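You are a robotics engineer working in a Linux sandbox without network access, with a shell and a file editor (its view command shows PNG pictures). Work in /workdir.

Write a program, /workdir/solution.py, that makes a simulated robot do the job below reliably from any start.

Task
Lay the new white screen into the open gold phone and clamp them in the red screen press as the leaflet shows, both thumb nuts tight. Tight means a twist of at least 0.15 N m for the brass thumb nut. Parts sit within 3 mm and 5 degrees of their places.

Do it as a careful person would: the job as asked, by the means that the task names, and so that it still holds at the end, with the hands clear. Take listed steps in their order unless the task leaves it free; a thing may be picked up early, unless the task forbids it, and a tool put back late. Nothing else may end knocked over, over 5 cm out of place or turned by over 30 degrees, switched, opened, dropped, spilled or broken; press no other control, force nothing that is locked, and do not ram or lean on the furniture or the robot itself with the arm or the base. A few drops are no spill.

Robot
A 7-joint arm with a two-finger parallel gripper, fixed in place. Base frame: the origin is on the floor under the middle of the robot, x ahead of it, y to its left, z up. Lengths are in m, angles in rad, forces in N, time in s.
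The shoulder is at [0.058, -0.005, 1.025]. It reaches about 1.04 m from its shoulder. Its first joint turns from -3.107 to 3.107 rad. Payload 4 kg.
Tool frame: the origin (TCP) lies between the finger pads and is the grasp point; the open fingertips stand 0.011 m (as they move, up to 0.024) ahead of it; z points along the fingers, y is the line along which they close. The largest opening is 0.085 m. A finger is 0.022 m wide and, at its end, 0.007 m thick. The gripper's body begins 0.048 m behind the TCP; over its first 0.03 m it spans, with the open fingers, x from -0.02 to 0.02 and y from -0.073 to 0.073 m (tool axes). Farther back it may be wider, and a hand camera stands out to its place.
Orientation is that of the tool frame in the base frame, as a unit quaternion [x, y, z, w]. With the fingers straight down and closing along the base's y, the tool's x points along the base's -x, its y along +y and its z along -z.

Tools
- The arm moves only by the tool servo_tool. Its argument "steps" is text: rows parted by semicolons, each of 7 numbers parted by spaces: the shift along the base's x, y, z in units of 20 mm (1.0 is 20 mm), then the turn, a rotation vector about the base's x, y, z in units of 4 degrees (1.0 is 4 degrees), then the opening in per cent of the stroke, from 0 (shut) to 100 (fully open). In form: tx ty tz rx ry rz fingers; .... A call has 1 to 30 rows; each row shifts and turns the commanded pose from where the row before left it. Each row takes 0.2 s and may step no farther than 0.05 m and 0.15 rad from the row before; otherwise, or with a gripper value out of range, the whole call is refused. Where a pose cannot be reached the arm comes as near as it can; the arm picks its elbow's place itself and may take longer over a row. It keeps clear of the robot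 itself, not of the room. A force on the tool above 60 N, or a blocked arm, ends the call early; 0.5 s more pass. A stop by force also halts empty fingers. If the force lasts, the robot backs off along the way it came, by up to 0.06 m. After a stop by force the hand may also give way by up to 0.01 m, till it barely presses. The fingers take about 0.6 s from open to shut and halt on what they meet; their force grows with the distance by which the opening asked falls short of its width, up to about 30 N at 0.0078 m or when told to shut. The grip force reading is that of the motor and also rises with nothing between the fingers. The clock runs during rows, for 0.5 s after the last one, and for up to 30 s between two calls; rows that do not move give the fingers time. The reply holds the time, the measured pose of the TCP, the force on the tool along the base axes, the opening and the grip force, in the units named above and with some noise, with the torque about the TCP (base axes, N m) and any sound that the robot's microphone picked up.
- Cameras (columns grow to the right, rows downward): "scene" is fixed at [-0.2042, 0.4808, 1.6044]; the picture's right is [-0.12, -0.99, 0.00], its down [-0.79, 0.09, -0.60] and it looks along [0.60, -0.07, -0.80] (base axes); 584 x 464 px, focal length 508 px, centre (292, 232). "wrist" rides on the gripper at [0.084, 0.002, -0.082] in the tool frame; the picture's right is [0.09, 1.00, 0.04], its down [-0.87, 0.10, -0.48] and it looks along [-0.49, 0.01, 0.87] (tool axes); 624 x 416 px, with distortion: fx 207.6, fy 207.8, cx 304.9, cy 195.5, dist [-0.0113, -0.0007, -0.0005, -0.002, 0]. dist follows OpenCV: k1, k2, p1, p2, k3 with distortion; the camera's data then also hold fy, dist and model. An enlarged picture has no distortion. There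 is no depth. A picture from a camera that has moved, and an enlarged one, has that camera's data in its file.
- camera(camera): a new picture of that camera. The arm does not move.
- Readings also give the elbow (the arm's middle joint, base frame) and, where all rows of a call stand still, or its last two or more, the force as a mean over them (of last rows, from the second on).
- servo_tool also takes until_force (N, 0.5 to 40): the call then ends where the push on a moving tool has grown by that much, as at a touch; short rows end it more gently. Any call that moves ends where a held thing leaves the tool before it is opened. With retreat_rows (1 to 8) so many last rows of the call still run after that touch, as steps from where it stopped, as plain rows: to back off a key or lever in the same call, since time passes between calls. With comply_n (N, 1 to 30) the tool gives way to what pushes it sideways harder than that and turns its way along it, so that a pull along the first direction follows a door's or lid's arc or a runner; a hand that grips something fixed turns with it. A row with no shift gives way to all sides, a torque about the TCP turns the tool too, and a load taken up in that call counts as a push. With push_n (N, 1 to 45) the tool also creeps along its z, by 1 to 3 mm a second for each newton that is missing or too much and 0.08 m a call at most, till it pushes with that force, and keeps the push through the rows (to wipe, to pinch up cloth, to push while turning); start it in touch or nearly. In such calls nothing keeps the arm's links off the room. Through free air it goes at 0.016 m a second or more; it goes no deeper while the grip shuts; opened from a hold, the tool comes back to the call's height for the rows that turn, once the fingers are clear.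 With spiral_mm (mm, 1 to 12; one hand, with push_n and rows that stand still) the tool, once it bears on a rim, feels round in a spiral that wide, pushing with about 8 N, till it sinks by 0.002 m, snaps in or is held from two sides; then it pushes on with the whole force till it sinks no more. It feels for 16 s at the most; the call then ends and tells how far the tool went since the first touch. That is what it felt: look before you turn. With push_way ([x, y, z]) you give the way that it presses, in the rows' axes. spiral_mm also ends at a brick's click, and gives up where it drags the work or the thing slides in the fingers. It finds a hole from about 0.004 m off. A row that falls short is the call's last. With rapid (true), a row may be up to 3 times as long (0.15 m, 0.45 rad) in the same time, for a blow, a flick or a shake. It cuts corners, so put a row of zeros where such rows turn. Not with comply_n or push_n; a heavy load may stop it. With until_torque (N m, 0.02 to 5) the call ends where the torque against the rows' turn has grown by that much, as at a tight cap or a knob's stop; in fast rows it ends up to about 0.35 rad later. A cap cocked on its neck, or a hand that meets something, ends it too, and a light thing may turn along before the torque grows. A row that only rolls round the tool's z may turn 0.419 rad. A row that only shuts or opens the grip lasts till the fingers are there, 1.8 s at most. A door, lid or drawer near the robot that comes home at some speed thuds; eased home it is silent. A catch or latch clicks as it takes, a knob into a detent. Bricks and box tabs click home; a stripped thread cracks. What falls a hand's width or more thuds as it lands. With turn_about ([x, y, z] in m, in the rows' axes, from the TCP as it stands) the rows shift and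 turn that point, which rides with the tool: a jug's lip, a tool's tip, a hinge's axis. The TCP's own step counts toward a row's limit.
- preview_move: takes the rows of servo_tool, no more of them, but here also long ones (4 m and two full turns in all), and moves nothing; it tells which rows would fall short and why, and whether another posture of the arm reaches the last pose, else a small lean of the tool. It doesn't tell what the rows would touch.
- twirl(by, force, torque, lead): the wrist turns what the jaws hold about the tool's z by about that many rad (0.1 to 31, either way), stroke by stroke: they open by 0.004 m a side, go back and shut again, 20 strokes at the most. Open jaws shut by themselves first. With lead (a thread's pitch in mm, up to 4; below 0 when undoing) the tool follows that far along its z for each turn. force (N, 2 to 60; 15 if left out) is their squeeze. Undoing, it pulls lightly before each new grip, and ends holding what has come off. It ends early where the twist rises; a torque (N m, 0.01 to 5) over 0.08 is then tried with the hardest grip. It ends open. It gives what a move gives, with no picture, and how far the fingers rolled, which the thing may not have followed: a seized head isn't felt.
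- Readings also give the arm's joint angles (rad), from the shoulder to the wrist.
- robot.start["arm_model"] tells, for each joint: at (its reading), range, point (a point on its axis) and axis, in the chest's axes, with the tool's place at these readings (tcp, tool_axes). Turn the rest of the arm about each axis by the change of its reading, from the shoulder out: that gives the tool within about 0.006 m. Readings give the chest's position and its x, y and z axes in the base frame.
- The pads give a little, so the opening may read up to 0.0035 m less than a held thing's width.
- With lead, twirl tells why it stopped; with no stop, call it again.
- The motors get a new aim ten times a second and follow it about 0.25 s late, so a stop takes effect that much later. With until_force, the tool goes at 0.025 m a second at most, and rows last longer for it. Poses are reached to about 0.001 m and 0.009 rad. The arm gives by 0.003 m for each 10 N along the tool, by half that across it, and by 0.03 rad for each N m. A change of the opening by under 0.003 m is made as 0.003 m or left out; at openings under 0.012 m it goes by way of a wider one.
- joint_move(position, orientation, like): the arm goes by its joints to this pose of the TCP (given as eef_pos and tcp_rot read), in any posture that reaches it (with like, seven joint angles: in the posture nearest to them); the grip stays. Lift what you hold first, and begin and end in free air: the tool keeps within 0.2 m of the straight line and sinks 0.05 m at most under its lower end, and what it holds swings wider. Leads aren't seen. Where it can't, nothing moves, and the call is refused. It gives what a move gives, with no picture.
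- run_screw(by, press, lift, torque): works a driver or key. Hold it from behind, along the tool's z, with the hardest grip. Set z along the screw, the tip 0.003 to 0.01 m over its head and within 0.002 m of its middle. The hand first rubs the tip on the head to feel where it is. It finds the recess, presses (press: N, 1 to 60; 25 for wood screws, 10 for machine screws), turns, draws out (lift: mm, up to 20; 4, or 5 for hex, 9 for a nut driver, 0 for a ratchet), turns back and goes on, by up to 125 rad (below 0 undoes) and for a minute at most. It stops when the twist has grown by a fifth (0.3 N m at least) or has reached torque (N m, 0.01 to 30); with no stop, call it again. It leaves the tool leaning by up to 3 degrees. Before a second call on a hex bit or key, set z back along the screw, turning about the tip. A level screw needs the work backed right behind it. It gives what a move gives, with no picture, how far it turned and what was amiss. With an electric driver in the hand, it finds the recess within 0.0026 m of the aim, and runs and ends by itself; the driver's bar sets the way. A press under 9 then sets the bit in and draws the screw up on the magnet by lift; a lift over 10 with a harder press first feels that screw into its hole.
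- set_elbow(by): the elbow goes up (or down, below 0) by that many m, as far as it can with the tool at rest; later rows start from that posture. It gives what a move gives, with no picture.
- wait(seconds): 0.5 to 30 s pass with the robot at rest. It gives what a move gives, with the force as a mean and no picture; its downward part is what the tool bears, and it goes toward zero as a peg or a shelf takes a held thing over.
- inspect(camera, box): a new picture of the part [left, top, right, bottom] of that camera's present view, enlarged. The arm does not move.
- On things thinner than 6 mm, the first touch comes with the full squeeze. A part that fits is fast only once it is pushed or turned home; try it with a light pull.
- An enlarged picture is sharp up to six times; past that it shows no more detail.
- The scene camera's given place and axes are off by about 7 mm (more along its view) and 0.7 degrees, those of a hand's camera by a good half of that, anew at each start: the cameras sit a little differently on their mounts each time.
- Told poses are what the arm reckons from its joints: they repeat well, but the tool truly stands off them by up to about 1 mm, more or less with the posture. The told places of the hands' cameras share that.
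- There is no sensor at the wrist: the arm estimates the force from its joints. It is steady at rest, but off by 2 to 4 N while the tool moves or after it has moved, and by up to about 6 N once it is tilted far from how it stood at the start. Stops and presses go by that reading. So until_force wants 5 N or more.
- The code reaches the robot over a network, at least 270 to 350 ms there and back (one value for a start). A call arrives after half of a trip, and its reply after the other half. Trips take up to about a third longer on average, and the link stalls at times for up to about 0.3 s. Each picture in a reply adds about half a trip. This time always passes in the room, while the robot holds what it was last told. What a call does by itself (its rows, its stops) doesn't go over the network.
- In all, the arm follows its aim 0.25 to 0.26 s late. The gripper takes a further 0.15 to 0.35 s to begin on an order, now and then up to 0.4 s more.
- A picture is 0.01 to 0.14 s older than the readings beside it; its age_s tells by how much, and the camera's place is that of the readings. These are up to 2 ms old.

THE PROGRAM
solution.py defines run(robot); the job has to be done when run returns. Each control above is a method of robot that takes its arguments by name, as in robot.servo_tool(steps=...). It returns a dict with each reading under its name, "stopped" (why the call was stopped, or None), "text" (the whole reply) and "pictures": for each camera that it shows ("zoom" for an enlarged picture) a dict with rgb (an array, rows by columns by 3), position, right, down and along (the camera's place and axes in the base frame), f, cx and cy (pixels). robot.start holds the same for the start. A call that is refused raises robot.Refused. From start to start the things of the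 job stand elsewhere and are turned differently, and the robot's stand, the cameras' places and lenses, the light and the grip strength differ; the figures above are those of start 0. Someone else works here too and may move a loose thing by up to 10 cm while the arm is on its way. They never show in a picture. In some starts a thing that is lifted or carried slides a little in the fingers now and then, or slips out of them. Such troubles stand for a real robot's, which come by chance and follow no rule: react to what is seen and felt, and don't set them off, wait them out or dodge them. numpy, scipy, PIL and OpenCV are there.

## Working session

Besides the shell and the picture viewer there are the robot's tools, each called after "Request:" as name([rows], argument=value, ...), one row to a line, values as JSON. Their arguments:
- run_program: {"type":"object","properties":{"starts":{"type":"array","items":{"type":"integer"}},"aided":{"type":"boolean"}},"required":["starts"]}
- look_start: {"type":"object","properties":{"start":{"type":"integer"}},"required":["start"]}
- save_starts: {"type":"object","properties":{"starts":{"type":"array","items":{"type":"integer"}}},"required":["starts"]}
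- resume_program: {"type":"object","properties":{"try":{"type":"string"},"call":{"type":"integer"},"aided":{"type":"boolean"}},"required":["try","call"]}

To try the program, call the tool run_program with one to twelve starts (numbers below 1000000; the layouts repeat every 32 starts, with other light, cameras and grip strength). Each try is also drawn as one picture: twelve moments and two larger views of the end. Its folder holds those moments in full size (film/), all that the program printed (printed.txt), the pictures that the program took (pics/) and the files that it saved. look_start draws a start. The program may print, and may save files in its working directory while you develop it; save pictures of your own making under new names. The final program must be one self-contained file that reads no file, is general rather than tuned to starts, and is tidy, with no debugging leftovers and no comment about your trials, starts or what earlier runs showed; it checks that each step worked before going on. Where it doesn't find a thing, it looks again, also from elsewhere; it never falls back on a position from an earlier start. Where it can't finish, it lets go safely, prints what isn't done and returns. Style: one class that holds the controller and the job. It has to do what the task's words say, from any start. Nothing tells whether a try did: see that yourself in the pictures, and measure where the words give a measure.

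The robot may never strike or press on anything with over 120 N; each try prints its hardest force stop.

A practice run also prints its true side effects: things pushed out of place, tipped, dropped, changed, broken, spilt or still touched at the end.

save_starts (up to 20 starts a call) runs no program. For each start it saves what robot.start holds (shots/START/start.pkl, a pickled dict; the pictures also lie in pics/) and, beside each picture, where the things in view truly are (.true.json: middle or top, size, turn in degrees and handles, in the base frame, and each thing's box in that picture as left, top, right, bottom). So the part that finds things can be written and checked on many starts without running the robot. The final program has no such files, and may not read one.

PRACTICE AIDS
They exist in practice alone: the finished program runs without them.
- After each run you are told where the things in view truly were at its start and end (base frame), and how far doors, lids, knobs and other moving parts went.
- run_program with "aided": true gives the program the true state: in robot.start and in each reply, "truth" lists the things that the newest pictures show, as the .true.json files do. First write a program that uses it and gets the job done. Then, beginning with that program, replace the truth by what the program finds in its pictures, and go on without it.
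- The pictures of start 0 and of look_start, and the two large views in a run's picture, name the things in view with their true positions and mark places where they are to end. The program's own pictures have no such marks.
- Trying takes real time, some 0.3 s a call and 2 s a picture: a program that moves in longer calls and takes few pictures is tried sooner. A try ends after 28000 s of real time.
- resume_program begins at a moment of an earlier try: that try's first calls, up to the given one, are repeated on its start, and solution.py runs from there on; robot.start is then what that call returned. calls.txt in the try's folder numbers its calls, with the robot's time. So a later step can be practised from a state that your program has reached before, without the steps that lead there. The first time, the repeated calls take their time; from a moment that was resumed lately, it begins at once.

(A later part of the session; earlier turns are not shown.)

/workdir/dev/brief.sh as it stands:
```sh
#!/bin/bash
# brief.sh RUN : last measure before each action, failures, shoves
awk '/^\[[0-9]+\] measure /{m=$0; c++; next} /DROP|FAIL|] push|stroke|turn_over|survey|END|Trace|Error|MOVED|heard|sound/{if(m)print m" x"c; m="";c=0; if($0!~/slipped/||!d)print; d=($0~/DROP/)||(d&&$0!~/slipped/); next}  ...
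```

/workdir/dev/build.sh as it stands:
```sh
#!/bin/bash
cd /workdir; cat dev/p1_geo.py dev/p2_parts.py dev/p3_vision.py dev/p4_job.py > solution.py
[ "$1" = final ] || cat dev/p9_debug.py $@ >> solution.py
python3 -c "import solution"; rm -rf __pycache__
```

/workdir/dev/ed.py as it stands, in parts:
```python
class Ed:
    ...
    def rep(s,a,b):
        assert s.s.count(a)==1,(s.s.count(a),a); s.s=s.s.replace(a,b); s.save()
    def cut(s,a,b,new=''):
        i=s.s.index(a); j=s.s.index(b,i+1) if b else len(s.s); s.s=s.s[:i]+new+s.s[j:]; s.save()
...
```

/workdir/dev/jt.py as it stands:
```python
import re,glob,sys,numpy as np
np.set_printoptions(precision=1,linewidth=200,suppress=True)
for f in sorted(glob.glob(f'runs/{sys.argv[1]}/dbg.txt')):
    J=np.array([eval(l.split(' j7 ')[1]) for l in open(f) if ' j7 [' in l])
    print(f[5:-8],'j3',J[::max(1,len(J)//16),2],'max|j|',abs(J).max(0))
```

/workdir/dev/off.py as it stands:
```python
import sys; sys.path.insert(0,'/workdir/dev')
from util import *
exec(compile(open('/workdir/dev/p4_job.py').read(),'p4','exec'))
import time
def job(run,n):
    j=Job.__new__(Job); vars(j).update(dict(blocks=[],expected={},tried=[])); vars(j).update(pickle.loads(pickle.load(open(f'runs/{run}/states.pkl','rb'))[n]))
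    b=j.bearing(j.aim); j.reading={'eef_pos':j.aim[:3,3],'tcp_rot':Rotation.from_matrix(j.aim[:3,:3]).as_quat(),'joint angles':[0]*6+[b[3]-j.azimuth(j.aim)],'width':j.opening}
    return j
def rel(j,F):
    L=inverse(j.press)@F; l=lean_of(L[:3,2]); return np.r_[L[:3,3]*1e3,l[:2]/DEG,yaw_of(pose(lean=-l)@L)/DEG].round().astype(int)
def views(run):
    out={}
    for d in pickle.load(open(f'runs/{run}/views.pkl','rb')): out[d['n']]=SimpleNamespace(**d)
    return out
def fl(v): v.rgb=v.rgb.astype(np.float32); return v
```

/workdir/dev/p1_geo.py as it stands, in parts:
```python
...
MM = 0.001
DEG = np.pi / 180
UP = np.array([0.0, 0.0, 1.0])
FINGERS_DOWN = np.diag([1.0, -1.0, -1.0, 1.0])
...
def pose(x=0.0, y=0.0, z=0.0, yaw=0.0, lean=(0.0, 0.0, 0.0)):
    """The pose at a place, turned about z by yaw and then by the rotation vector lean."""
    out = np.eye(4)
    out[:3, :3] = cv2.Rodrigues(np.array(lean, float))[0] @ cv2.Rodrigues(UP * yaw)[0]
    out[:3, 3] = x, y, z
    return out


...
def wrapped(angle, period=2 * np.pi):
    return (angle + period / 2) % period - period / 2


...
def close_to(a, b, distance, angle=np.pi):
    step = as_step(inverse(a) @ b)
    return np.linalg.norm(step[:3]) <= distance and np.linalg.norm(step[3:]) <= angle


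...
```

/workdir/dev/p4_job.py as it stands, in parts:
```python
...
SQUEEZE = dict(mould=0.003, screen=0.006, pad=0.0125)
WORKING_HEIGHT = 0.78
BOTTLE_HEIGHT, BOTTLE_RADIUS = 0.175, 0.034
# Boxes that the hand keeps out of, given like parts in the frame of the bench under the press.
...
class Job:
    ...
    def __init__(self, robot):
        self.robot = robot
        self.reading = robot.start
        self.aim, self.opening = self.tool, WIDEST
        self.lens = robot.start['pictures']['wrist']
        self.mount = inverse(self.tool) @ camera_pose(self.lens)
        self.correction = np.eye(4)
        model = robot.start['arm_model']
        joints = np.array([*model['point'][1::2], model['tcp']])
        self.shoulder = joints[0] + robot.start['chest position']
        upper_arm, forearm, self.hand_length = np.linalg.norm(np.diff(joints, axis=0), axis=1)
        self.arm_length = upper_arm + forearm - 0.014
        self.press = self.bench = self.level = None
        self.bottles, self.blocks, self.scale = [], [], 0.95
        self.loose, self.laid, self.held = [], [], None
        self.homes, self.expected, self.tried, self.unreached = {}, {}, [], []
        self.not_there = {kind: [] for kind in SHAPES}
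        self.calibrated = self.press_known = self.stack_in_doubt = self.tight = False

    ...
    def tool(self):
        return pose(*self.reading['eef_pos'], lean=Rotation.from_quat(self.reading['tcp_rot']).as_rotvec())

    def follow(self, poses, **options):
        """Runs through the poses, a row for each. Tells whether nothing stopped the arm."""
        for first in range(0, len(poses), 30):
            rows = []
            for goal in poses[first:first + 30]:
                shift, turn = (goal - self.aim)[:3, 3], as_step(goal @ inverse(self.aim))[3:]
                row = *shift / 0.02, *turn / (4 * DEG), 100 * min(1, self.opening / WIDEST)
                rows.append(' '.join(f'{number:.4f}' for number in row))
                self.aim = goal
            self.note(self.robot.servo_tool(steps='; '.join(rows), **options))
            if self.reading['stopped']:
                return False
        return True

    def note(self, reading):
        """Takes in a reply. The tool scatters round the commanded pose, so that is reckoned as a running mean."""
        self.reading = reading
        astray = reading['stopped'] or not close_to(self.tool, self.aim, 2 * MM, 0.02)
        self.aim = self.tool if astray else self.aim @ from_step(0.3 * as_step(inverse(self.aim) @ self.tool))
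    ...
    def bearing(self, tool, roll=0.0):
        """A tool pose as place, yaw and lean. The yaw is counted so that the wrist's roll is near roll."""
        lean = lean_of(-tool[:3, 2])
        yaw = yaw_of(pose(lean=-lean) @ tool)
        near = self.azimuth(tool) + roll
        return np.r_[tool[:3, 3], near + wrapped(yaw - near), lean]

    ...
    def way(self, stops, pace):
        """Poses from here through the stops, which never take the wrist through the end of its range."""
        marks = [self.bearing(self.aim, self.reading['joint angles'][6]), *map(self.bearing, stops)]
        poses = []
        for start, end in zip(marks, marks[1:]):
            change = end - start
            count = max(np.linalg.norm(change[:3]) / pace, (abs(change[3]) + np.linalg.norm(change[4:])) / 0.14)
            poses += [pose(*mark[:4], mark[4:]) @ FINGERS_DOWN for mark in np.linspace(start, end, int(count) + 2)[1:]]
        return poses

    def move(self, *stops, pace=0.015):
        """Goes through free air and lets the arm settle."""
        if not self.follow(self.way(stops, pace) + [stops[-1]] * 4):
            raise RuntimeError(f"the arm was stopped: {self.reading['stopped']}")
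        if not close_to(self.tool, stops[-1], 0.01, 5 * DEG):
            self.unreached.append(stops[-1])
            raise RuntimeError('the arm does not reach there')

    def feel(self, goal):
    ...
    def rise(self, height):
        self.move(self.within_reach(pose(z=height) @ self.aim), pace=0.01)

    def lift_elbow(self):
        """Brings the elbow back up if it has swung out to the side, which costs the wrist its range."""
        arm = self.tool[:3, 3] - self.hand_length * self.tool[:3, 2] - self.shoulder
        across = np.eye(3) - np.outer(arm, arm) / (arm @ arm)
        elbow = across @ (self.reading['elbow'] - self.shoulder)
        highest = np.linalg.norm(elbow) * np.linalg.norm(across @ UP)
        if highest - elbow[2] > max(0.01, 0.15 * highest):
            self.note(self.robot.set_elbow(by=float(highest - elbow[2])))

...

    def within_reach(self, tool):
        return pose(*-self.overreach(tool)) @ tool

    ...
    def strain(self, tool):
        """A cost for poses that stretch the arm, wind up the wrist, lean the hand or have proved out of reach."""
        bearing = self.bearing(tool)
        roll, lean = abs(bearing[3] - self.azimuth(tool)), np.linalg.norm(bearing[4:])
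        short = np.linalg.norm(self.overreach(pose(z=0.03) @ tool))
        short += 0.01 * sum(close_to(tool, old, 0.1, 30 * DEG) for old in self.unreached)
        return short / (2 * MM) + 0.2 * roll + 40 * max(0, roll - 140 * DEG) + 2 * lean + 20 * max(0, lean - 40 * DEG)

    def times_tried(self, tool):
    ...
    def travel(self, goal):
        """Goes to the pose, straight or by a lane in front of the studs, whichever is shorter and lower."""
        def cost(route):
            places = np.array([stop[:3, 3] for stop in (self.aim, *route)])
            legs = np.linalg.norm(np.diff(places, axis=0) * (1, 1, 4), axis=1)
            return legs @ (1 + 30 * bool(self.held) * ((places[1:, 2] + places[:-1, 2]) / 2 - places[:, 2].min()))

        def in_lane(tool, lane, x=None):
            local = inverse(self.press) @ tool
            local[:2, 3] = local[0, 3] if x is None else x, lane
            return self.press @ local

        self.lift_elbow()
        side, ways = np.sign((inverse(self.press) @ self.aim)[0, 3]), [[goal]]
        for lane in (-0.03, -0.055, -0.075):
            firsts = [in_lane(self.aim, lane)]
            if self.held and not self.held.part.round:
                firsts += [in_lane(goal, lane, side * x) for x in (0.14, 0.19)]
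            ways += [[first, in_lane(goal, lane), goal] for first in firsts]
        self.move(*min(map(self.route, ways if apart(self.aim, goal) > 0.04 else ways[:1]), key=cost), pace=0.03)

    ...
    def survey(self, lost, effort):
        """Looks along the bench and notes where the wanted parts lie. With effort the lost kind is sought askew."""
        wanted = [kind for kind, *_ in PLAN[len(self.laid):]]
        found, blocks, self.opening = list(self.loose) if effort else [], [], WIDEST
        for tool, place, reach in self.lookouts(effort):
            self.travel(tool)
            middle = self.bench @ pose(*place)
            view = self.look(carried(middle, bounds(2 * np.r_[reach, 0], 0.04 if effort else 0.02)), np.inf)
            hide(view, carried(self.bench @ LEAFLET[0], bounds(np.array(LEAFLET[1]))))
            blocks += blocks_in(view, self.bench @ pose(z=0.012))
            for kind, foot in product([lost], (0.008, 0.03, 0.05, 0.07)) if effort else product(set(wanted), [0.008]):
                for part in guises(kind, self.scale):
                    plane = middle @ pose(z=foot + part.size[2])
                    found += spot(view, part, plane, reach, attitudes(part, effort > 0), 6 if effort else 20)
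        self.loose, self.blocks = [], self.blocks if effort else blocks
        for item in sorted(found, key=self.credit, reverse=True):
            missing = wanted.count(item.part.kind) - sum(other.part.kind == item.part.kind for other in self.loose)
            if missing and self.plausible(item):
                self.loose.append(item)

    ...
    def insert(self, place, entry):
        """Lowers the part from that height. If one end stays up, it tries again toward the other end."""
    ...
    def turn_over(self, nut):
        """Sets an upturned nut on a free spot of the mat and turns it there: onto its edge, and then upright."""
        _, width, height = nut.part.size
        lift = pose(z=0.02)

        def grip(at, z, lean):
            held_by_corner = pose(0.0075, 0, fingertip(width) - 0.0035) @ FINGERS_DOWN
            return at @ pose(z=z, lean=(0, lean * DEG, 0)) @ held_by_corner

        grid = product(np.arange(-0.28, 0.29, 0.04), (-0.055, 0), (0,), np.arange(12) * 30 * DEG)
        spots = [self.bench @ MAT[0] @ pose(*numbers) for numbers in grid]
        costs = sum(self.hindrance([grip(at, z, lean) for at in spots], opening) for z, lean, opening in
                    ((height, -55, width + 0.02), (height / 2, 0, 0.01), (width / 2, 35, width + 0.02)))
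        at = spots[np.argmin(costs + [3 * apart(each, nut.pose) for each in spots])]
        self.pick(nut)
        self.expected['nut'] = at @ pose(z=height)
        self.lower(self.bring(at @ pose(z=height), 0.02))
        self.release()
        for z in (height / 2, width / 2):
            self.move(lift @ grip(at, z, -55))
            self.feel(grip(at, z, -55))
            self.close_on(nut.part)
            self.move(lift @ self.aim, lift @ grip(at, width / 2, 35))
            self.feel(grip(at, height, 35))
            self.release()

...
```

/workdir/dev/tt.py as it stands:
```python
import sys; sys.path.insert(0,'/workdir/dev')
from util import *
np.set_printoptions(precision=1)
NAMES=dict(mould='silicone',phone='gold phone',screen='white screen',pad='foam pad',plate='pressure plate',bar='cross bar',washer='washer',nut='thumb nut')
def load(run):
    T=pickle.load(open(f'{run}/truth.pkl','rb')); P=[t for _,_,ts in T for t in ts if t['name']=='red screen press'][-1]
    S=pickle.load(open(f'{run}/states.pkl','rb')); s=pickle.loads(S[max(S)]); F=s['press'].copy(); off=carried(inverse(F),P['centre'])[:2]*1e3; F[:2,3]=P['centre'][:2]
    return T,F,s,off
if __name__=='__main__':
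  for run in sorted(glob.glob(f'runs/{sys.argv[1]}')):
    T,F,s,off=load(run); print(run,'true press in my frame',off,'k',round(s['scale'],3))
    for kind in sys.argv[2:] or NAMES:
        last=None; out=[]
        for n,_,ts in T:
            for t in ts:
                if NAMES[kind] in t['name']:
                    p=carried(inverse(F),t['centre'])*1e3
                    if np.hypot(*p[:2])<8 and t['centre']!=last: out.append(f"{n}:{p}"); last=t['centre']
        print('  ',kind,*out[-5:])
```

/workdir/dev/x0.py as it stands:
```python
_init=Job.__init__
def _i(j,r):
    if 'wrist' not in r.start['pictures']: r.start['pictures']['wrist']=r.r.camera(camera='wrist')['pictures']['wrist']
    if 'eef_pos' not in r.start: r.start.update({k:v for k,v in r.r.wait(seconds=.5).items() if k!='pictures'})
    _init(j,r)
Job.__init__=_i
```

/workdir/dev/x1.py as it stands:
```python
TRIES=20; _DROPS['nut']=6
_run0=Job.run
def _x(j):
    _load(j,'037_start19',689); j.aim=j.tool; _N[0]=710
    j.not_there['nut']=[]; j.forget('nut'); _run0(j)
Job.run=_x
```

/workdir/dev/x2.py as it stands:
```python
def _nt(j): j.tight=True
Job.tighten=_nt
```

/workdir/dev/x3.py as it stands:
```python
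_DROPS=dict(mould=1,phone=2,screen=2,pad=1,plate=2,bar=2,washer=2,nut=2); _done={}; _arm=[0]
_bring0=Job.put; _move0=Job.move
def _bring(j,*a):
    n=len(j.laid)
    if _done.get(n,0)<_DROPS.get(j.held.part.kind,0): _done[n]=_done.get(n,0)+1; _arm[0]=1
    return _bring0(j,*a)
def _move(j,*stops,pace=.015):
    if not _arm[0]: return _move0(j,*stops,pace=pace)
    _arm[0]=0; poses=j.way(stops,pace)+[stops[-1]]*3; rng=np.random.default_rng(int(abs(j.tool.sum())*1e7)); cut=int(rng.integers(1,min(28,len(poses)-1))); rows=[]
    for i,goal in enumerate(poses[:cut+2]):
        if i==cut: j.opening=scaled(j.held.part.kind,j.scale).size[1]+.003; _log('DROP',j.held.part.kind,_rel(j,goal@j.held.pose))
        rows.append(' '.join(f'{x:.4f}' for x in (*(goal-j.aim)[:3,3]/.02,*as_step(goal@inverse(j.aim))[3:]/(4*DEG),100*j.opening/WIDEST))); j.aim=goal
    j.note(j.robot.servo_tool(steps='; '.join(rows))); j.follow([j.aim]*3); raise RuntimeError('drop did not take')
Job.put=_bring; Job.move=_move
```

```bash
cd /workdir; cat dev/ed.py; python3 - <<'E'
import sys; sys.path.insert(0,'dev')
from ed import Ed
e=Ed('p4_job')
e.rep("""        upper_arm, forearm, self.hand_length = np.linalg.norm(np.diff(joints, axis=0), axis=1)
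        self.arm_length = upper_arm + forearm - 0.014
""","""        self.upper_arm, self.forearm, self.hand_length = np.linalg.norm(np.diff(joints, axis=0), axis=1)
""")
e.rep("""            if self.reading['stopped']:
                return False
        return True

    def note""","""            if self.reading['stopped']:
                return False
            if not close_to(self.tool, goal, 0.012, 5 * DEG):
                self.unreached.append(poses[-1])
                raise RuntimeError('the arm does not reach there')
        return True

    def note""")
e.rep("""        if not close_to(self.tool, stops[-1], 0.01, 5 * DEG):
            self.unreached.append(stops[-1])
            raise RuntimeError('the arm does not reach there')
""","")
e.rep("""        marks = [self.bearing(self.aim, self.reading['joint angles'][6]), *map(self.bearing, stops)]
        poses = []
        for start, end in zip(marks, marks[1:]):
            change = end - start
            count = max(np.linalg.norm(change[:3]) / pace, (abs(change[3]) + np.linalg.norm(change[4:])) / 0.14)
            poses += [pose(*mark[:4], mark[4:]) @ FINGERS_DOWN for mark in np.linspace(start, end, int(count) + 2)[1:]]
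        return poses
""","""        marks = [self.bearing(self.aim, self.reading['joint angles'][6])]
        for stop in stops:
            change = self.bearing(stop) - marks[-1]
            if abs(wrapped(change[3])) < 25 * DEG:
                change[3] = wrapped(change[3])
            count = max(np.linalg.norm(change[:3]) / pace, (abs(change[3]) + np.linalg.norm(change[4:])) / 0.14)
            marks.extend(marks[-1] + np.linspace(0, change, int(count) + 2)[1:])
        return [pose(*mark[:4], mark[4:]) @ FINGERS_DOWN for mark in marks[1:]]
""")
e.rep('"""Poses from here through the stops, which never take the wrist through the end of its range."""','"""Poses from here through the stops. Wide turns take the wrist through the middle of its range."""')
e.cut("    def lift_elbow(self):","    def within_reach(self, tool):",'''    def straighten_arm(self):
        """Brings the arm back to its plain posture, with the elbow up, which leaves the wrist its whole range."""
        joints, azimuth = self.reading['joint angles'], self.azimuth(self.tool)
        if not self.held and (np.cos(joints[0] - azimuth) < 0 or joints[5] < 0):
            self.rise(FREE_HEIGHT - self.aim[2, 3])
            goal = pose(*self.shoulder[:2], yaw=azimuth) @ pose(0.4, 0, FREE_HEIGHT) @ FINGERS_DOWN
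            self.note(self.robot.joint_move(position=goal[:3, 3].tolist(), like=[azimuth, 0.3, 0, 1.3, 0, 1.5, 0],
                                            orientation=Rotation.from_matrix(goal[:3, :3]).as_quat().tolist()))
        arm = self.arm_for(self.tool)
        across = np.eye(3) - np.outer(arm, arm) / (arm @ arm)
        elbow = across @ (self.reading['elbow'] - self.shoulder)
        highest = np.linalg.norm(elbow) * np.linalg.norm(across @ UP)
        if highest - elbow[2] > max(0.01, 0.15 * highest):
            self.note(self.robot.set_elbow(by=float(0.97 * highest - elbow[2])))

    def arm_for(self, tool):
        """The vector from the shoulder to the wrist for this pose."""
        return tool[:3, 3] - self.hand_length * tool[:3, 2] - self.shoulder

    def wrist_bend(self, tool):
        """The angle between the hand and the forearm for this pose, with the elbow up."""
        arm = self.arm_for(tool)
        span = np.linalg.norm(arm)
        dip = np.arccos(np.clip((span ** 2 + self.forearm ** 2 - self.upper_arm ** 2) / (2 * span * self.forearm), -1, 1))
        forearm = pose(yaw=np.arctan2(arm[1], arm[0])) @ pose(lean=(0, dip - np.arcsin(arm[2] / span), 0))
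        return np.arccos(np.clip(forearm[:3, 0] @ tool[:3, 2], -1, 1))

    def overreach(self, tool):
        """By how much the arm is too short for this pose, as a vector."""
        arm = self.arm_for(tool)
        return arm * max(0.0, 1 - (self.upper_arm + self.forearm - 0.014) / np.linalg.norm(arm))

''')
e.rep("        self.lift_elbow()\n","        self.straighten_arm()\n")
e.rep("""        return short / (2 * MM) + 0.2 * roll + 40 * max(0, roll - 140 * DEG) + 2 * lean + 20 * max(0, lean - 40 * DEG)
""","""        excess = roll - 140 * DEG, lean - 40 * DEG, abs(self.wrist_bend(tool) - 67 * DEG) - 41 * DEG
        return short / (2 * MM) + 0.2 * roll + 2 * lean + np.maximum(excess, 0) @ (40, 20, 30)
""")
e.rep("WORKING_HEIGHT = 0.78\n","WORKING_HEIGHT, FREE_HEIGHT = 0.78, 1.12\n")
e.rep("""                    ((height, -55, width + 0.02), (height / 2, 0, 0.01), (width / 2, 35, width + 0.02)))""","""                    ((height, -55, width + 0.02), (width, -30, width), (height / 2, 0, 0.01),
                     (width / 2, 35, width + 0.02)))""")
e.rep("""            self.travel(tool)
            middle = self.bench @ pose(*place)
""","""            with suppress(RuntimeError):
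                self.travel(tool)
            middle = self.bench @ pose(*place)
""")
E
grep -n "def within_reach" -B3 -A3 dev/p4_job.py; grep -c "def within_reach" dev/p4_job.py
```

```text
class Ed:
    def __init__(s,f): s.f=f'/workdir/dev/{f}.py'; s.s=open(s.f).read()
    def rep(s,a,b):
        assert s.s.count(a)==1,(s.s.count(a),a); s.s=s.s.replace(a,b); s.save()
    def cut(s,a,b,new=''):
        i=s.s.index(a); j=s.s.index(b,i+1) if b else len(s.s); s.s=s.s[:i]+new+s.s[j:]; s.save()
    def save(s): open(s.f,'w').write(s.s)
147-        arm = self.arm_for(tool)
148-        return arm * max(0.0, 1 - (self.upper_arm + self.forearm - 0.014) / np.linalg.norm(arm))
149-
150:    def within_reach(self, tool):
151-        return pose(*-self.overreach(tool)) @ tool
152-
153-    def studs(self):
1
```

```bash
cd /workdir; sed -i 's/dict(blocks=\[\],expected={},tried=\[\])/dict(blocks=[],expected={},tried=[],unreached=[],upper_arm=.4208,forearm=.3144)/' dev/off.py; sed -i 's/^TRIES=20; .*/TRIES=12; _DROPS["nut"]=4/' dev/x1.py; dev/build.sh dev/x0.py dev/x2.py dev/x3.py dev/x1.py
```

```text
(no output)
```

Request:
resume_program(try="037_start19", call=710, aided=true)

```text
start 19: the program ran to its end; ended at 2061 s after 101 calls; force stops 0; side effects: none; picture: runs/039_start19/film.png
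truly, at the start (base frame, m): green silicone mould middle [0.309, 0.433, 0.769], turned 51.0 degrees; open gold phone middle [0.619, 0.203, 0.768], turned 50.0 degrees; new white screen middle [0.177, 0.534, 0.766], turned -142.0 degrees; blue foam pad middle [0.547, 0.236, 0.768], turned -131.0 degrees; silver pressure plate middle [0.242, 0.485, 0.767], turned -133.0 degrees; yellow cross bar middle [0.397, 0.283, 0.768], turned 139.0 degrees; white washer middle [0.691, 0.182, 0.767], turned -56.0 degrees; white washer middle [0.722, 0.156, 0.767], turned 132.0 degrees; brass thumb nut middle [0.547, 0.109, 0.76], turned 32.0 degrees; brass thumb nut middle [0.7, 0.264, 0.76], turned -159.0 degrees; long black board middle [0.429, 0.338, 0.758], turned -39.0 degrees; red screen press middle [0.448, 0.361, 0.797], turned -39.0 degrees; leaflet middle [0.52, 0.508, 0.885], turned -39.0 degrees; water bottle cap middle [0.848, 0.188, 0.919], turned 13.0 degrees
truly, at the end (base frame, m): green silicone mould middle [0.447, 0.362, 0.778], turned -38.0 degrees; open gold phone middle [0.447, 0.362, 0.783], turned -38.0 degrees; new white screen middle [0.447, 0.362, 0.786], turned 142.0 degrees; blue foam pad middle [0.447, 0.36, 0.792], turned 141.0 degrees; silver pressure plate middle [0.448, 0.361, 0.799], turned 141.0 degrees; yellow cross bar middle [0.448, 0.361, 0.806], turned 141.0 degrees; white washer middle [0.379, 0.416, 0.813], turned -58.0 degrees; white washer middle [0.517, 0.306, 0.813], turned 91.0 degrees; brass thumb nut middle [0.516, 0.306, 0.831], turned 30.0 degrees; brass thumb nut middle [0.379, 0.416, 0.831], turned -119.0 degrees; red screen press middle [0.447, 0.361, 0.797], turned -38.0 degrees; leaflet middle [0.52, 0.508, 0.885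], turned -39.0 degrees; long black board middle [0.429, 0.338, 0.758], turned -38.0 degrees; screen cloth middle [0.781, 0.343, 0.753], its own corners [[0.675, 0.329, 0.753], [0.792, 0.24, 0.753], [0.884, 0.355, 0.753], [0.766, 0.444, 0.753]], 100% lying open; water bottle cap middle [0.848, 0.188, 0.919], turned 13.0 degrees; water bottle middle [0.848, 0.188, 0.838], turned 13.0 degrees
truly, parts that move: warming plate switch turns from -14 (shut) to 14 (open) degrees: -14 at the start, -14 to -14 on the way, -14 at the end; warming plate dial turns from 0 (shut) to 180 (open) degrees: 53.3 at the start, 53.3 to 53.3 on the way, 53.3 at the end; tester contact lid turns from 0 (shut) to 105 (open) degrees: -0 at the start, -0 to -0 on the way, -0 at the end
Trouble in laying the left thumb nut: it slipped from the fingers.
Trouble in laying the left thumb nut: it slipped from the fingers.
Trouble in laying the right thumb nut: it slipped from the fingers.
Done: all parts are in the press and both nuts are tight.
```

```bash
cd /workdir; grep -E '^ +\.' runs/039_start19/dbg.txt | sed -e 's/ F\[.*j7//; s/servo_tool//; s/  */ /g' | cut -c1-250 | head -8; grep -B1 -A1 'set_elbow' runs/039_start19/dbg.txt | cut -c1-200 | head -20;  dev/brief.sh 039_start19 | cut -c1-900
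```

```text
 .711 t1808.8 p[ 262.2 415.8 1081.2] [1.808, 0.845, 1.196, 0.974, 2.918, -1.911, -2.243]
 .712 t1811.3 p[ 262. 415.8 1120. ] [1.761, 0.833, 1.201, 0.836, 2.93, -2.035, -2.215]
 .713 joint_move {'position': [0.2331367281249691, 0.35533595317134636, 1.12], 'like': [np.float64(1.1234308037177403), 0.3, 0, 1.3, 0, 1.5, 0], 'orientation': [0.846342667101341, 0.5326387986654639, 0.0, 0.0]} t1823.5 p[ 233.1 355.5 1119.6] [1.119, 
 .714 t1827.0 p[170.6 450.3 968.1] [1.445, 0.234, -0.033, 1.962, 0.398, 0.623, -0.812]
 .716 t1833.9 p[389.1 275. 968.1] [0.62, 0.134, 0.014, 2.089, -0.243, 0.525, 0.522]
 .718 t1840.4 p[608.2 100.5 968.2] [0.066, 0.473, 0.098, 1.592, -0.496, 0.873, 1.243]
 .720 t1849.3 p[303.1 368.6 846.4] [1.065, 0.559, 0.112, 1.815, -0.079, 0.775, 0.387]
 .722 t1853.1 p[302.6 369.2 807. ] [1.037, 0.63, 0.073, 1.852, -0.072, 0.661, 0.456]
[719] survey ('nut', 0)  [723] upturned_nut [-118 -84 -3 0 0 53] q0.99 x2 [723] -- turn_over  [758] nut [-200 -83 1 -0 -0 37] q1.00 x2
[764] DROP nut [-122 -26 76 -0 -0 34] [773] survey ('nut', 0)  [777] nut [-122 -25 0 -0 -0 55] q0.96 x2
[783] DROP nut [-87 0 91 -0 -0 0] [790] nut [-88 -0 66 -0 0 54] q0.99 x2 [794] nut [238 -135 -4 -0 0 56] q1.00 x2
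[800] DROP nut [87 0 93 0 0 60] [807] nut [87 0 66 -0 0 53] q1.00 x2 [810] END 2059 cpu 34
```

```bash
cd /workdir; grep -E '^ +\.7[345]' runs/039_start19/dbg.txt | sed -e 's/ F\[.*j7//; s/servo_tool//; s/  */ /g; s/{.*}//' | cut -c1-250 | awk 'NR%2==0'; sed -i 's/like=\[azimuth, 0.3/like=[float(azimuth), 0.3/' dev/p4_job.py; dev/build.sh
```

```text
 .732 t1873.0 p[240.1 422.5 804. ] [1.225, 0.665, 0.087, 1.785, -0.077, 0.698, 0.314]
 .734  t1878.1 p[239.6 422.4 783.9] [1.218, 0.703, 0.075, 1.799, -0.075, 0.646, 0.321]
 .736 t1882.0 p[239.7 422.6 808.7] [1.22, 0.656, 0.077, 1.782, -0.068, 0.709, 0.314]
 .738  t1888.9 p[243.6 410.3 781.4] [-0.11, 1.314, -0.981, 2.224, 0.188, -0.117, 1.452]
 .740 t1891.8 p[243.6 410.3 781.6] [-0.11, 1.314, -0.981, 2.224, 0.188, -0.117, 1.452]
 .742  t1899.8 p[233.4 439.3 784.1] [1.445, 1.054, 0.117, 1.185, 0.22, 1.428, 0.497]
 .744 t1903.1 p[232.7 438.8 782.6] [1.45, 1.063, 0.12, 1.178, 0.223, 1.436, 0.492]
 .746 t1909.5 p[244.8 410.4 808.1] [-0.122, 1.246, -1.028, 2.232, 0.127, -0.077, 1.447]
 .748 t1913.8 p[243.5 410. 790.5] [-0.119, 1.3, -1.0, 2.229, 0.159, -0.106, 1.47]
 .750 t1920.4 p[232.3 438.7 803.9] [1.435, 1.023, 0.094, 1.18, 0.236, 1.466, 0.487]
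 .752  t1925.8 p[233.1 438.9 783. ] [1.435, 1.061, 0.089, 1.176, 0.243, 1.44, 0.482]
 .754 t1929.8 p[227.8 452.6 802.8] [1.442, 1.056, 0.086, 1.108, 0.239, 1.513, 0.489]
 .757 t1937.1 p[238.8 421.9 812.2] [1.089, 0.656, -0.122, 1.777, 0.12, 0.723, 0.792]
```

Request:
run_program(starts=[21,36,31], aided=true)

```text
start 21: the program ran to its end; ended at 1227 s after 388 calls; force stops 0; side effects: none; picture: runs/040_start21/film.png
truly, at the start (base frame, m): green silicone mould middle [0.329, 0.494, 0.774], turned 42.0 degrees; open gold phone middle [0.529, 0.279, 0.772], turned 38.0 degrees; new white screen middle [0.217, 0.613, 0.77], turned -120.0 degrees; blue foam pad middle [0.567, 0.206, 0.773], turned 41.0 degrees; silver pressure plate middle [0.274, 0.559, 0.772], turned 52.0 degrees; yellow cross bar middle [0.386, 0.345, 0.773], turned 132.0 degrees; white washer middle [0.654, 0.193, 0.771], turned 139.0 degrees; white washer middle [0.686, 0.164, 0.771], turned -32.0 degrees; brass thumb nut middle [0.681, 0.274, 0.763], turned -51.0 degrees; brass thumb nut middle [0.765, 0.17, 0.763], turned -56.0 degrees
truly, at the end (base frame, m): green silicone mould middle [0.451, 0.404, 0.782], turned 132.0 degrees; open gold phone middle [0.451, 0.404, 0.786], turned -48.0 degrees; blue foam pad middle [0.451, 0.404, 0.795], turned 133.0 degrees; silver pressure plate middle [0.451, 0.404, 0.802], turned 132.0 degrees; yellow cross bar middle [0.45, 0.404, 0.81], turned 132.0 degrees; white washer middle [0.392, 0.467, 0.817], turned 151.0 degrees; white washer middle [0.509, 0.34, 0.817], turned -19.0 degrees; brass thumb nut middle [0.509, 0.34, 0.827], turned 58.0 degrees; brass thumb nut middle [0.393, 0.468, 0.827],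 turned 51.0 degrees; leaflet middle [0.546, 0.538, 0.888], turned -48.0 degrees; red screen press middle [0.451, 0.404, 0.801], turned -48.0 degrees; long black board middle [0.429, 0.384, 0.762], turned -48.0 degrees; white phone middle [0.333, 0.757, 0.759], turned 42.0 degrees; warming plate switch middle [0.475, 0.816, 0.792], turned to -14.0 degrees (shut -14.0, open 14.0); tester contact lid middle [0.667, 0.785, 0.832], turned to -0.0 degrees (shut 0.0, open 105.0); battery tester middle [0.656, 0.773, 0.796], turned -43.0 degrees
truly, parts that move: UV lamp drawer slides from 0 (shut) to 153 (open) mm: 0 at the start, 0 to 0 on the way, 0 at the end; warming plate switch turns from -14 (shut) to 14 (open) degrees: -14 at the start, -14 to -14 on the way, -14 at the end; ultrasonic bath lid turns from 0 (shut) to 105 (open) degrees: -0 at the start, -0 to -0 on the way, -0 at the end; ultrasonic bath start key slides from 0 (shut) to 1 (open) mm: -0 at the start, -0 to -0 on the way, -0 at the end; UV lamp start key slides from 0 (shut) to 1 (open) mm: -0 at the start, -0 to -0 on the way, -0 at the end; tester contact lid turns from 0 (shut) to 105 (open) degrees: -0 at the start, -0 to -0 on the way, -0 at the end
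Trouble in laying the new screen: it slipped from the fingers.
Trouble in laying the pressure plate: it slipped from the fingers.
Done: all parts are in the press and both nuts are tight.

start 36: the program ran to its end; ended at 1236 s after 371 calls; force stops 0; side effects: none; picture: runs/040_start36/film.png
truly, at the start (base frame, m): green silicone mould middle [0.359, 0.429, 0.787], turned 47.0 degrees; open gold phone middle [0.648, 0.153, 0.785], turned 53.0 degrees; new white screen middle [0.228, 0.554, 0.783], turned -109.0 degrees; blue foam pad middle [0.595, 0.198, 0.786], turned -126.0 degrees; silver pressure plate middle [0.297, 0.488, 0.785], turned -142.0 degrees; yellow cross bar middle [0.453, 0.264, 0.786], turned -30.0 degrees; white washer middle [0.724, 0.138, 0.785], turned 120.0 degrees; white washer middle [0.757, 0.107, 0.785], turned -55.0 degrees; brass thumb nut middle [0.674, 0.012, 0.779], turned -52.0 degrees; brass thumb nut middle [0.783, 0.191, 0.776], turned -85.0 degrees; long black board middle [0.474, 0.321, 0.776], turned -43.0 degrees; red screen press middle [0.494, 0.342, 0.81], turned -43.0 degrees
truly, at the end (base frame, m): green silicone mould middle [0.493, 0.342, 0.793], turned -43.0 degrees; open gold phone middle [0.493, 0.342, 0.797], turned -43.0 degrees; blue foam pad middle [0.492, 0.343, 0.805], turned 137.0 degrees; silver pressure plate middle [0.492, 0.341, 0.812], turned 137.0 degrees; yellow cross bar middle [0.493, 0.342, 0.818], turned -44.0 degrees; white washer middle [0.55, 0.289, 0.824], turned 128.0 degrees; white washer middle [0.437, 0.395, 0.825], turned -28.0 degrees; brass thumb nut middle [0.437, 0.396, 0.834], turned 145.0 degrees; brass thumb nut middle [0.55,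 0.289, 0.833], turned 42.0 degrees; leaflet middle [0.578, 0.483, 0.902], turned -43.0 degrees; red screen press middle [0.494, 0.342, 0.81], turned -43.0 degrees; long black board middle [0.474, 0.321, 0.776], turned -43.0 degrees; white phone middle [0.35, 0.685, 0.773], turned 47.0 degrees; warming plate switch middle [0.487, 0.752, 0.806], turned to -14.0 degrees (shut -14.0, open 14.0); tester contact lid middle [0.658, 0.713, 0.847], turned to -0.0 degrees (shut 0.0, open 105.0); battery tester middle [0.646, 0.701, 0.81], turned -43.0 degrees
truly, parts that move: UV lamp start key slides from 0 (shut) to 1 (open) mm: -0 at the start, -0 to -0 on the way, -0 at the end; ultrasonic bath start key slides from 0 (shut) to 1 (open) mm: -0 at the start, -0 to -0 on the way, -0 at the end; warming plate switch turns from -14 (shut) to 14 (open) degrees: -14 at the start, -14 to -14 on the way, -14 at the end; warming plate dial turns from 0 (shut) to 180 (open) degrees: 86.1 at the start, 86.1 to 86.1 on the way, 86.1 at the end; ultrasonic bath lid turns from 0 (shut) to 105 (open) degrees: -0 at the start, -0 to -0 on the way, -0 at the end; tester contact lid turns from 0 (shut) to 105 (open) degrees: -0 at the start, -0 to -0 on the way, -0 at the end
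Done: all parts are in the press and both nuts are tight.

start 31: the program ran to its end; ended at 944 s after 308 calls; force stops 0; side effects: none; picture: runs/040_start31/film.png
truly, at the start (base frame, m): green silicone mould middle [0.39, 0.402, 0.786], turned 39.0 degrees; open gold phone middle [0.576, 0.153, 0.785], turned -134.0 degrees; new white screen middle [0.284, 0.534, 0.782], turned 41.0 degrees; blue foam pad middle [0.335, 0.47, 0.785], turned 30.0 degrees; silver pressure plate middle [0.636, 0.092, 0.784], turned 56.0 degrees; yellow cross bar middle [0.444, 0.247, 0.785], turned -51.0 degrees; white washer middle [0.704, 0.071, 0.784], turned 145.0 degrees; white washer middle [0.735, 0.035, 0.784], turned 99.0 degrees; brass thumb nut middle [0.398, 0.227, 0.776], turned 174.0 degrees; brass thumb nut middle [0.695, -0.01, 0.781], turned 28.0 degrees; long black board middle [0.487, 0.282, 0.775], turned -51.0 degrees; red screen press middle [0.508, 0.3, 0.812], turned -51.0 degrees
truly, at the end (base frame, m): green silicone mould middle [0.509, 0.299, 0.794], turned -51.0 degrees; open gold phone middle [0.509, 0.299, 0.798], turned -51.0 degrees; blue foam pad middle [0.509, 0.3, 0.807], turned -51.0 degrees; silver pressure plate middle [0.509, 0.3, 0.814], turned 129.0 degrees; yellow cross bar middle [0.508, 0.3, 0.821], turned -51.0 degrees; white washer middle [0.455, 0.365, 0.828], turned 145.0 degrees; white washer middle [0.561, 0.234, 0.828], turned 124.0 degrees; brass thumb nut middle [0.561, 0.234, 0.838], turned 48.0 degrees; brass thumb nut middle [0.455, 0.365, 0.837], turned -107.0 degrees; red screen press middle [0.508, 0.3, 0.812], turned -51.0 degrees; long black board middle [0.487, 0.282, 0.775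], turned -51.0 degrees; leaflet middle [0.612, 0.429, 0.901], turned -51.0 degrees; screen cloth middle [0.832, 0.21, 0.769], its own corners [[0.724, 0.22, 0.769], [0.82, 0.108, 0.769], [0.934, 0.2, 0.769], [0.839, 0.313, 0.769]], 100% lying open; water bottle cap middle [0.945, 0.113, 0.936], turned -36.0 degrees; water bottle middle [0.945, 0.113, 0.854], turned -36.0 degrees; UV curing lamp middle [0.875, 0.486, 0.821], turned -51.0 degrees
truly, parts that move: ultrasonic bath start key slides from 0 (shut) to 1 (open) mm: -0 at the start, -0 to -0 on the way, -0 at the end; UV lamp start key slides from 0 (shut) to 1 (open) mm: -0 at the start, -0 to -0 on the way, -0 at the end; warming plate switch turns from -14 (shut) to 14 (open) degrees: -14 at the start, -14 to -14 on the way, -14 at the end; warming plate dial turns from 0 (shut) to 180 (open) degrees: 159.3 at the start, 159.3 to 159.3 on the way, 159.3 at the end
Done: all parts are in the press and both nuts are tight.
```

```bash
cd /workdir; python3 dev/tt.py '040*'; python3 dev/jt.py '040*'; for s in 21 36 31; do grep -B1 -E 'set_elbow|joint_move' runs/040_start$s/dbg.txt | grep '^  ' | sed -e 's/ F\[.*j7//; s/servo_tool//; s/  */ /g; s/{.posi.*}//' | cut -c1-200 | head -8; grep -c set_elbow runs/040_start$s/dbg.txt; done
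```

```text
runs/040_start21 true press in my frame [-0.2  0.5] k 1.001
   mould 42:[ 0.1 -1.4 32.7] 44:[ 0.1 -1.4 31.7] 46:[ 0.1 -1.4 12.7] 47:[-0.7 -0.7  5.7] 70:[-0.   0.   5.7]
   phone 64:[ 0.1 -1.4 36.7] 67:[-0.7 -0.7 36.7] 68:[-0.7 -0.7 16.7] 69:[-0.   0.  11.7] 70:[-0.   0.   9.7]
   screen 109:[ 0.7 -0.7 24.7] 110:[-0.   0.  16.7] 112:[-0.   0.  13.7] 117:[-0.7  0.7 13.7] 119:[-0.   0.  13.7]
   pad 134:[-0.7 -0.7 26.7] 135:[-0.   0.  18.7] 137:[-0.7  0.7 19.7] 174:[-0.7  0.7 18.7] 175:[-0.   0.  18.7]
   plate 219:[-0.   0.  25.7] 221:[-0.   0.  26.7] 242:[-0.   0.  25.7] 243:[-0.   0.  26.7] 361:[-0.   0.  25.7]
   bar 194:[ 0.1 -1.4 70.7] 195:[ 0.7 -0.7 59.7] 196:[-0.   0.  59.7] 197:[-0.   0.  33.7] 242:[-0.7 -0.7 33.7]
   washer
   nut
runs/040_start31 true press in my frame [-0.5 -0. ] k 0.978
   mould 41:[ 0.1 -1.4 31.4] 44:[ 0.8 -0.6 32.4] 46:[ 0.   0.  12.4] 47:[0.  0.  5.4] 68:[1.4 0.1 5.4]
   phone 66:[ 1.4  0.1 17.4] 67:[ 0.6  0.8 11.4] 68:[1.4 0.1 9.4] 92:[ 0.8 -0.6  9.4] 96:[1.4 0.1 9.4]
   screen 92:[ 1.6 -1.3 13.4] 96:[ 1.4  0.1 13.4] 99:[ 0.8 -0.6 13.4] 115:[ 1.4  0.1 13.4] 288:[ 1.4  0.1 12.4]
   pad 110:[ 0.   0.  45.4] 114:[ 0.6  0.8 26.4] 115:[-0.1  1.4 18.4] 288:[ 0.6  0.8 18.4]
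   plate 137:[ 0.6  0.8 25.4] 157:[ 0.6  0.8 24.4] 158:[ 0.6  0.8 25.4] 179:[-0.1  1.4 25.4] 180:[ 0.6  0.8 25.4]
   bar 154:[ 0.   0.  69.4] 155:[ 0.   0.  58.4] 157:[ 0.   0.  32.4] 267:[ 0.   0.  33.4] 281:[ 0.   0.  32.4]
   washer
   nut
runs/040_start36 true press in my frame [0.4 0. ] k 0.902
   mould 53:[-0.7 -0.7  4.3] 72:[-0.  -0.   4.3] 73:[-0.7 -0.7  4.3] 74:[-0.  -0.   4.3] 75:[-0.7 -0.7  4.3]
   phone 72:[-1.4  0.   9.3] 73:[-0.7 -0.7  9.3] 337:[-0.7 -0.7  8.3] 358:[-1.5 -1.4  8.3] 365:[-0.7 -0.7  8.3]
   screen 119:[-0.7 -0.7 12.3] 141:[-1.5 -1.4 12.3] 192:[-0.8 -2.1 12.3] 214:[-1.5 -1.4 12.3] 344:[-1.5 -1.4 11.3]
   pad 193:[-2.1 -0.6 16.3] 194:[-2.1 -0.6 17.3] 216:[-2.1 -0.6 16.3] 217:[-2.1 -0.6 17.3] 337:[-2.1 -0.6 16.3]
   plate 237:[-0.8 -2.1 23.3] 309:[-0.1 -2.8 23.3] 337:[-0.8 -2.1 23.3] 358:[-0.1 -2.8 23.3] 365:[-0.8 -2.1 23.3]
   bar 237:[-1.4  0.  30.3] 309:[-0.7 -0.7 30.3] 316:[-1.4  0.  30.3] 323:[-0.7 -0.7 30.3] 344:[-0.7 -0.7 29.3]
   washer
   nut
040_start21 j3 [ 1.4 -0.7 -0.8  0.4 -0.1 -0.2  0.2  0.1 -0.2  0.3  0.3  0.3  0.2  0.4 -0.4 -0.4 -0.4] max|j| [2.1 1.2 1.4 2.  0.8 1.7 2.8]
040_start31 j3 [-0.8 -0.6 -0.1 -0.6  0.   0.4  0.4 -0.4  0.4  0.2  0.1  0.1  0.   0.5 -0.4  0.1] max|j| [1.2 1.1 0.9 2.  0.8 1.4 2.9]
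040_start36 j3 [ 1.4 -0.6 -0.1 -0.1 -0.9 -0.1  0.4  0.4  0.   0.1 -0.2  0.1  0.4 -0.4  0.4  0.4 -0.4] max|j| [2.2 1.2 1.4 2.  0.8 1.8 2.5]
 .2 t2.9 p[ 430.8 -8. 1120.2] [2.094, -0.611, 1.372, 1.503, 0.607, 1.738, 2.492]
 .3 joint_move  t11.1 p[ 464.7 -8.6 1120. ] [-0.01, 0.215, 0.023, 1.377, -0.007, 1.548, 0.007]
 .53 set_elbow {'by': 0.04974427968512152} t130.4 p[450.4 403.4 816.9] [0.602, 0.857, -0.368, 1.377, 0.337, 0.967, 1.265]
1
 .2 t3.9 p[ 459.8 -12. 1120.1] [2.208, -0.705, 1.374, 1.417, 0.714, 1.815, 2.452]
 .3 joint_move  t12.0 p[ 463.7 -12.9 1120.3] [-0.019, 0.215, 0.017, 1.375, -0.002, 1.553, -0.002]
 .104 set_elbow {'by': 0.045949750297948566} t246.6 p[493.8 342.8 852.7] [0.436, 0.799, -0.424, 1.377, 0.351, 1.037, 1.457]
1
 .2 set_elbow {'by': 0.11562324081662173} t3.5 p[ 460. 9.6 1032.4] [-0.569, 0.335, -0.801, 1.609, 0.248, 1.302, 2.869]
 .73 set_elbow {'by': 0.04906231956598525} t167.1 p[507.9 299.8 838.4] [0.367, 0.787, -0.389, 1.449, 0.328, 0.97, 1.414]
2
```

```bash
cd /workdir; for s in 21 36 31; do grep -E 'measure_press|turn_nut|FAIL|END' runs/040_start$s/dbg.txt | sed 's/  */ /g' | cut -c1-150; done; grep -A1 twirl runs/040_start31/dbg.txt | grep '>' | tail -4 | cut -c1-400
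```

```text
[25] measure_press [array([424.2, 197.5])] [ 2.1 0.7 -4. -0.1 -0.1 -0.2] [450.8 403.5 776.3] -47.48 1.0005
[86] FAIL move it slipped from the fingers
[150] FAIL move it slipped from the fingers
[295] turn_nut [86.8 -0.1 64.3 0.3 0.3 46.5] gap 5.7 False
[303] turn_nut [-86.5 0.4 64.2 0.2 0.5 17.8] gap 5.6 False
[311] turn_nut [86.9 0. 60.9 0.3 0.4 51.1] gap 2.3 False
[319] turn_nut [-86.6 0.7 60.8 0.3 0.4 20.8] gap 2.2 False
[327] turn_nut [86.7 -0.1 59.2 0.4 -0.1 46.3] gap 0.5 False
[335] turn_nut [-86.6 0.6 59.2 0.4 0. 16.9] gap 0.6 False
[343] turn_nut [-86.4 0.7 58.7 0.3 0.2 23.4] gap 0.1 False
[350] turn_nut [86.4 -0.2 58.7 -0.2 0.3 61.6] gap 0.1 True
[357] turn_nut [-86.6 0.7 58.6 -0.4 -0.3 23.8] gap 0.0 True
[364] turn_nut [86.7 -0.2 58.5 -0.2 0.3 60.6] gap -0.1 False
[371] turn_nut [-86.6 0.9 58.8 -0.3 -0.2 23.5] gap 0.1 True
[378] turn_nut [86.4 -0.2 58.8 -0.4 -0.3 60.4] gap 0.2 True
[385] turn_nut [-86.6 0.7 58.6 -0.6 0. 23.2] gap -0.0 True
[388] END 1226.3 cpu 90
[26] measure_press [array([403.1, 212.4])] [ -2.4 -0.6 -10.2 0.5 -0.2 -0.3] [493.6 342.1 788.7] -43.08 0.9015
[280] turn_nut [78. -0.3 57.9 0.7 0.3 5.8] gap 5.1 False
[288] turn_nut [-77.8 0.5 58.3 0.6 0.5 140.4] gap 5.5 False
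[296] turn_nut [77.9 -0.3 55.5 0.7 0.1 21.1] gap 2.7 False
[304] turn_nut [-77.9 0.4 55.3 0.7 0.3 155.1] gap 2.5 False
[312] turn_nut [78. -0.2 53.5 0.6 0.4 38.8] gap 0.7 False
[319] turn_nut [-77.7 0.4 53.6 -0.2 0.6 148.6] gap 0.7 False
[326] turn_nut [-77.8 0.2 53.1 0.4 0.4 148.7] gap 0.2 False
[333] turn_nut [77.8 -0.3 52.6 0.3 0.6 38.5] gap -0.2 False
[340] turn_nut [-78. 0.4 52.3 0.2 0.4 174.5] gap -0.5 True
[347] turn_nut [77.9 -0.4 52.1 0.3 0.6 40.6] gap -0.7 False
[354] turn_nut [-78. 0.3 52.6 -0.2 -0.9 174.4] gap -0.2 True
[361] turn_nut [77.7 -0.5 52.6 -0.3 -0.8 39.5] gap -0.3 True
[368] turn_nut [-78. 0.3 52.6 -0.9 -0.4 173.3] gap -0.2 True
[371] END 1234.6 cpu 99
[24] measure_press [array([421.9, 228.6])] [ 0.6 -0.4 3.4 -0.4 -0.1 0. ] [508.3 299.6 788.6] -51.08 0.9778
[254] turn_nut [84.6 -0. 61. 0.4 0.3 66.6] gap 3.7 False
[262] turn_nut [-84.3 0.2 61.1 0.4 0.2 73.9] gap 3.8 False
[270] turn_nut [84.4 -0.1 57.9 -0.3 0.4 74.8] gap 0.6 False
[277] turn_nut [-84.3 0.2 57.8 0.1 0.4 78.3] gap 0.5 False
[284] turn_nut [-84. 0.1 57.2 0.3 0.4 82.4] gap -0.1 False
[291] turn_nut [84.5 -0.2 57.2 -0.3 0.5 85.9] gap -0.1 True
[298] turn_nut [-84.5 0.2 57. -0.4 -0.5 79.5] gap -0.3 True
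[305] turn_nut [84.2 -0.1 57.1 -0.5 -0.2 84.5] gap -0.2 True
[308] END 942.6 cpu 58
[281]    > mean force: [0.26, -0.06, -0.06] / fingers rolled: 3.142 / strokes: 2 | None
[288]    > mean force: [0.01, 0.15, -0.89] / fingers rolled: 2.758 / strokes: 3 / stopped: the twist at the wrist rose to the torque asked for | the twist at the wrist rose to the torque asked for
[295]    > mean force: [0.44, -1.7, 0.3] / fingers rolled: 0.035 / strokes: 2 / stopped: the twist at the wrist rose to the torque asked for | the twist at the wrist rose to the torque asked for
[302]    > mean force: [-0.05, -0.68, 0.18] / fingers rolled: 0.401 / strokes: 2 / stopped: the twist at the wrist rose to the torque asked for | the twist at the wrist rose to the torque asked for
```

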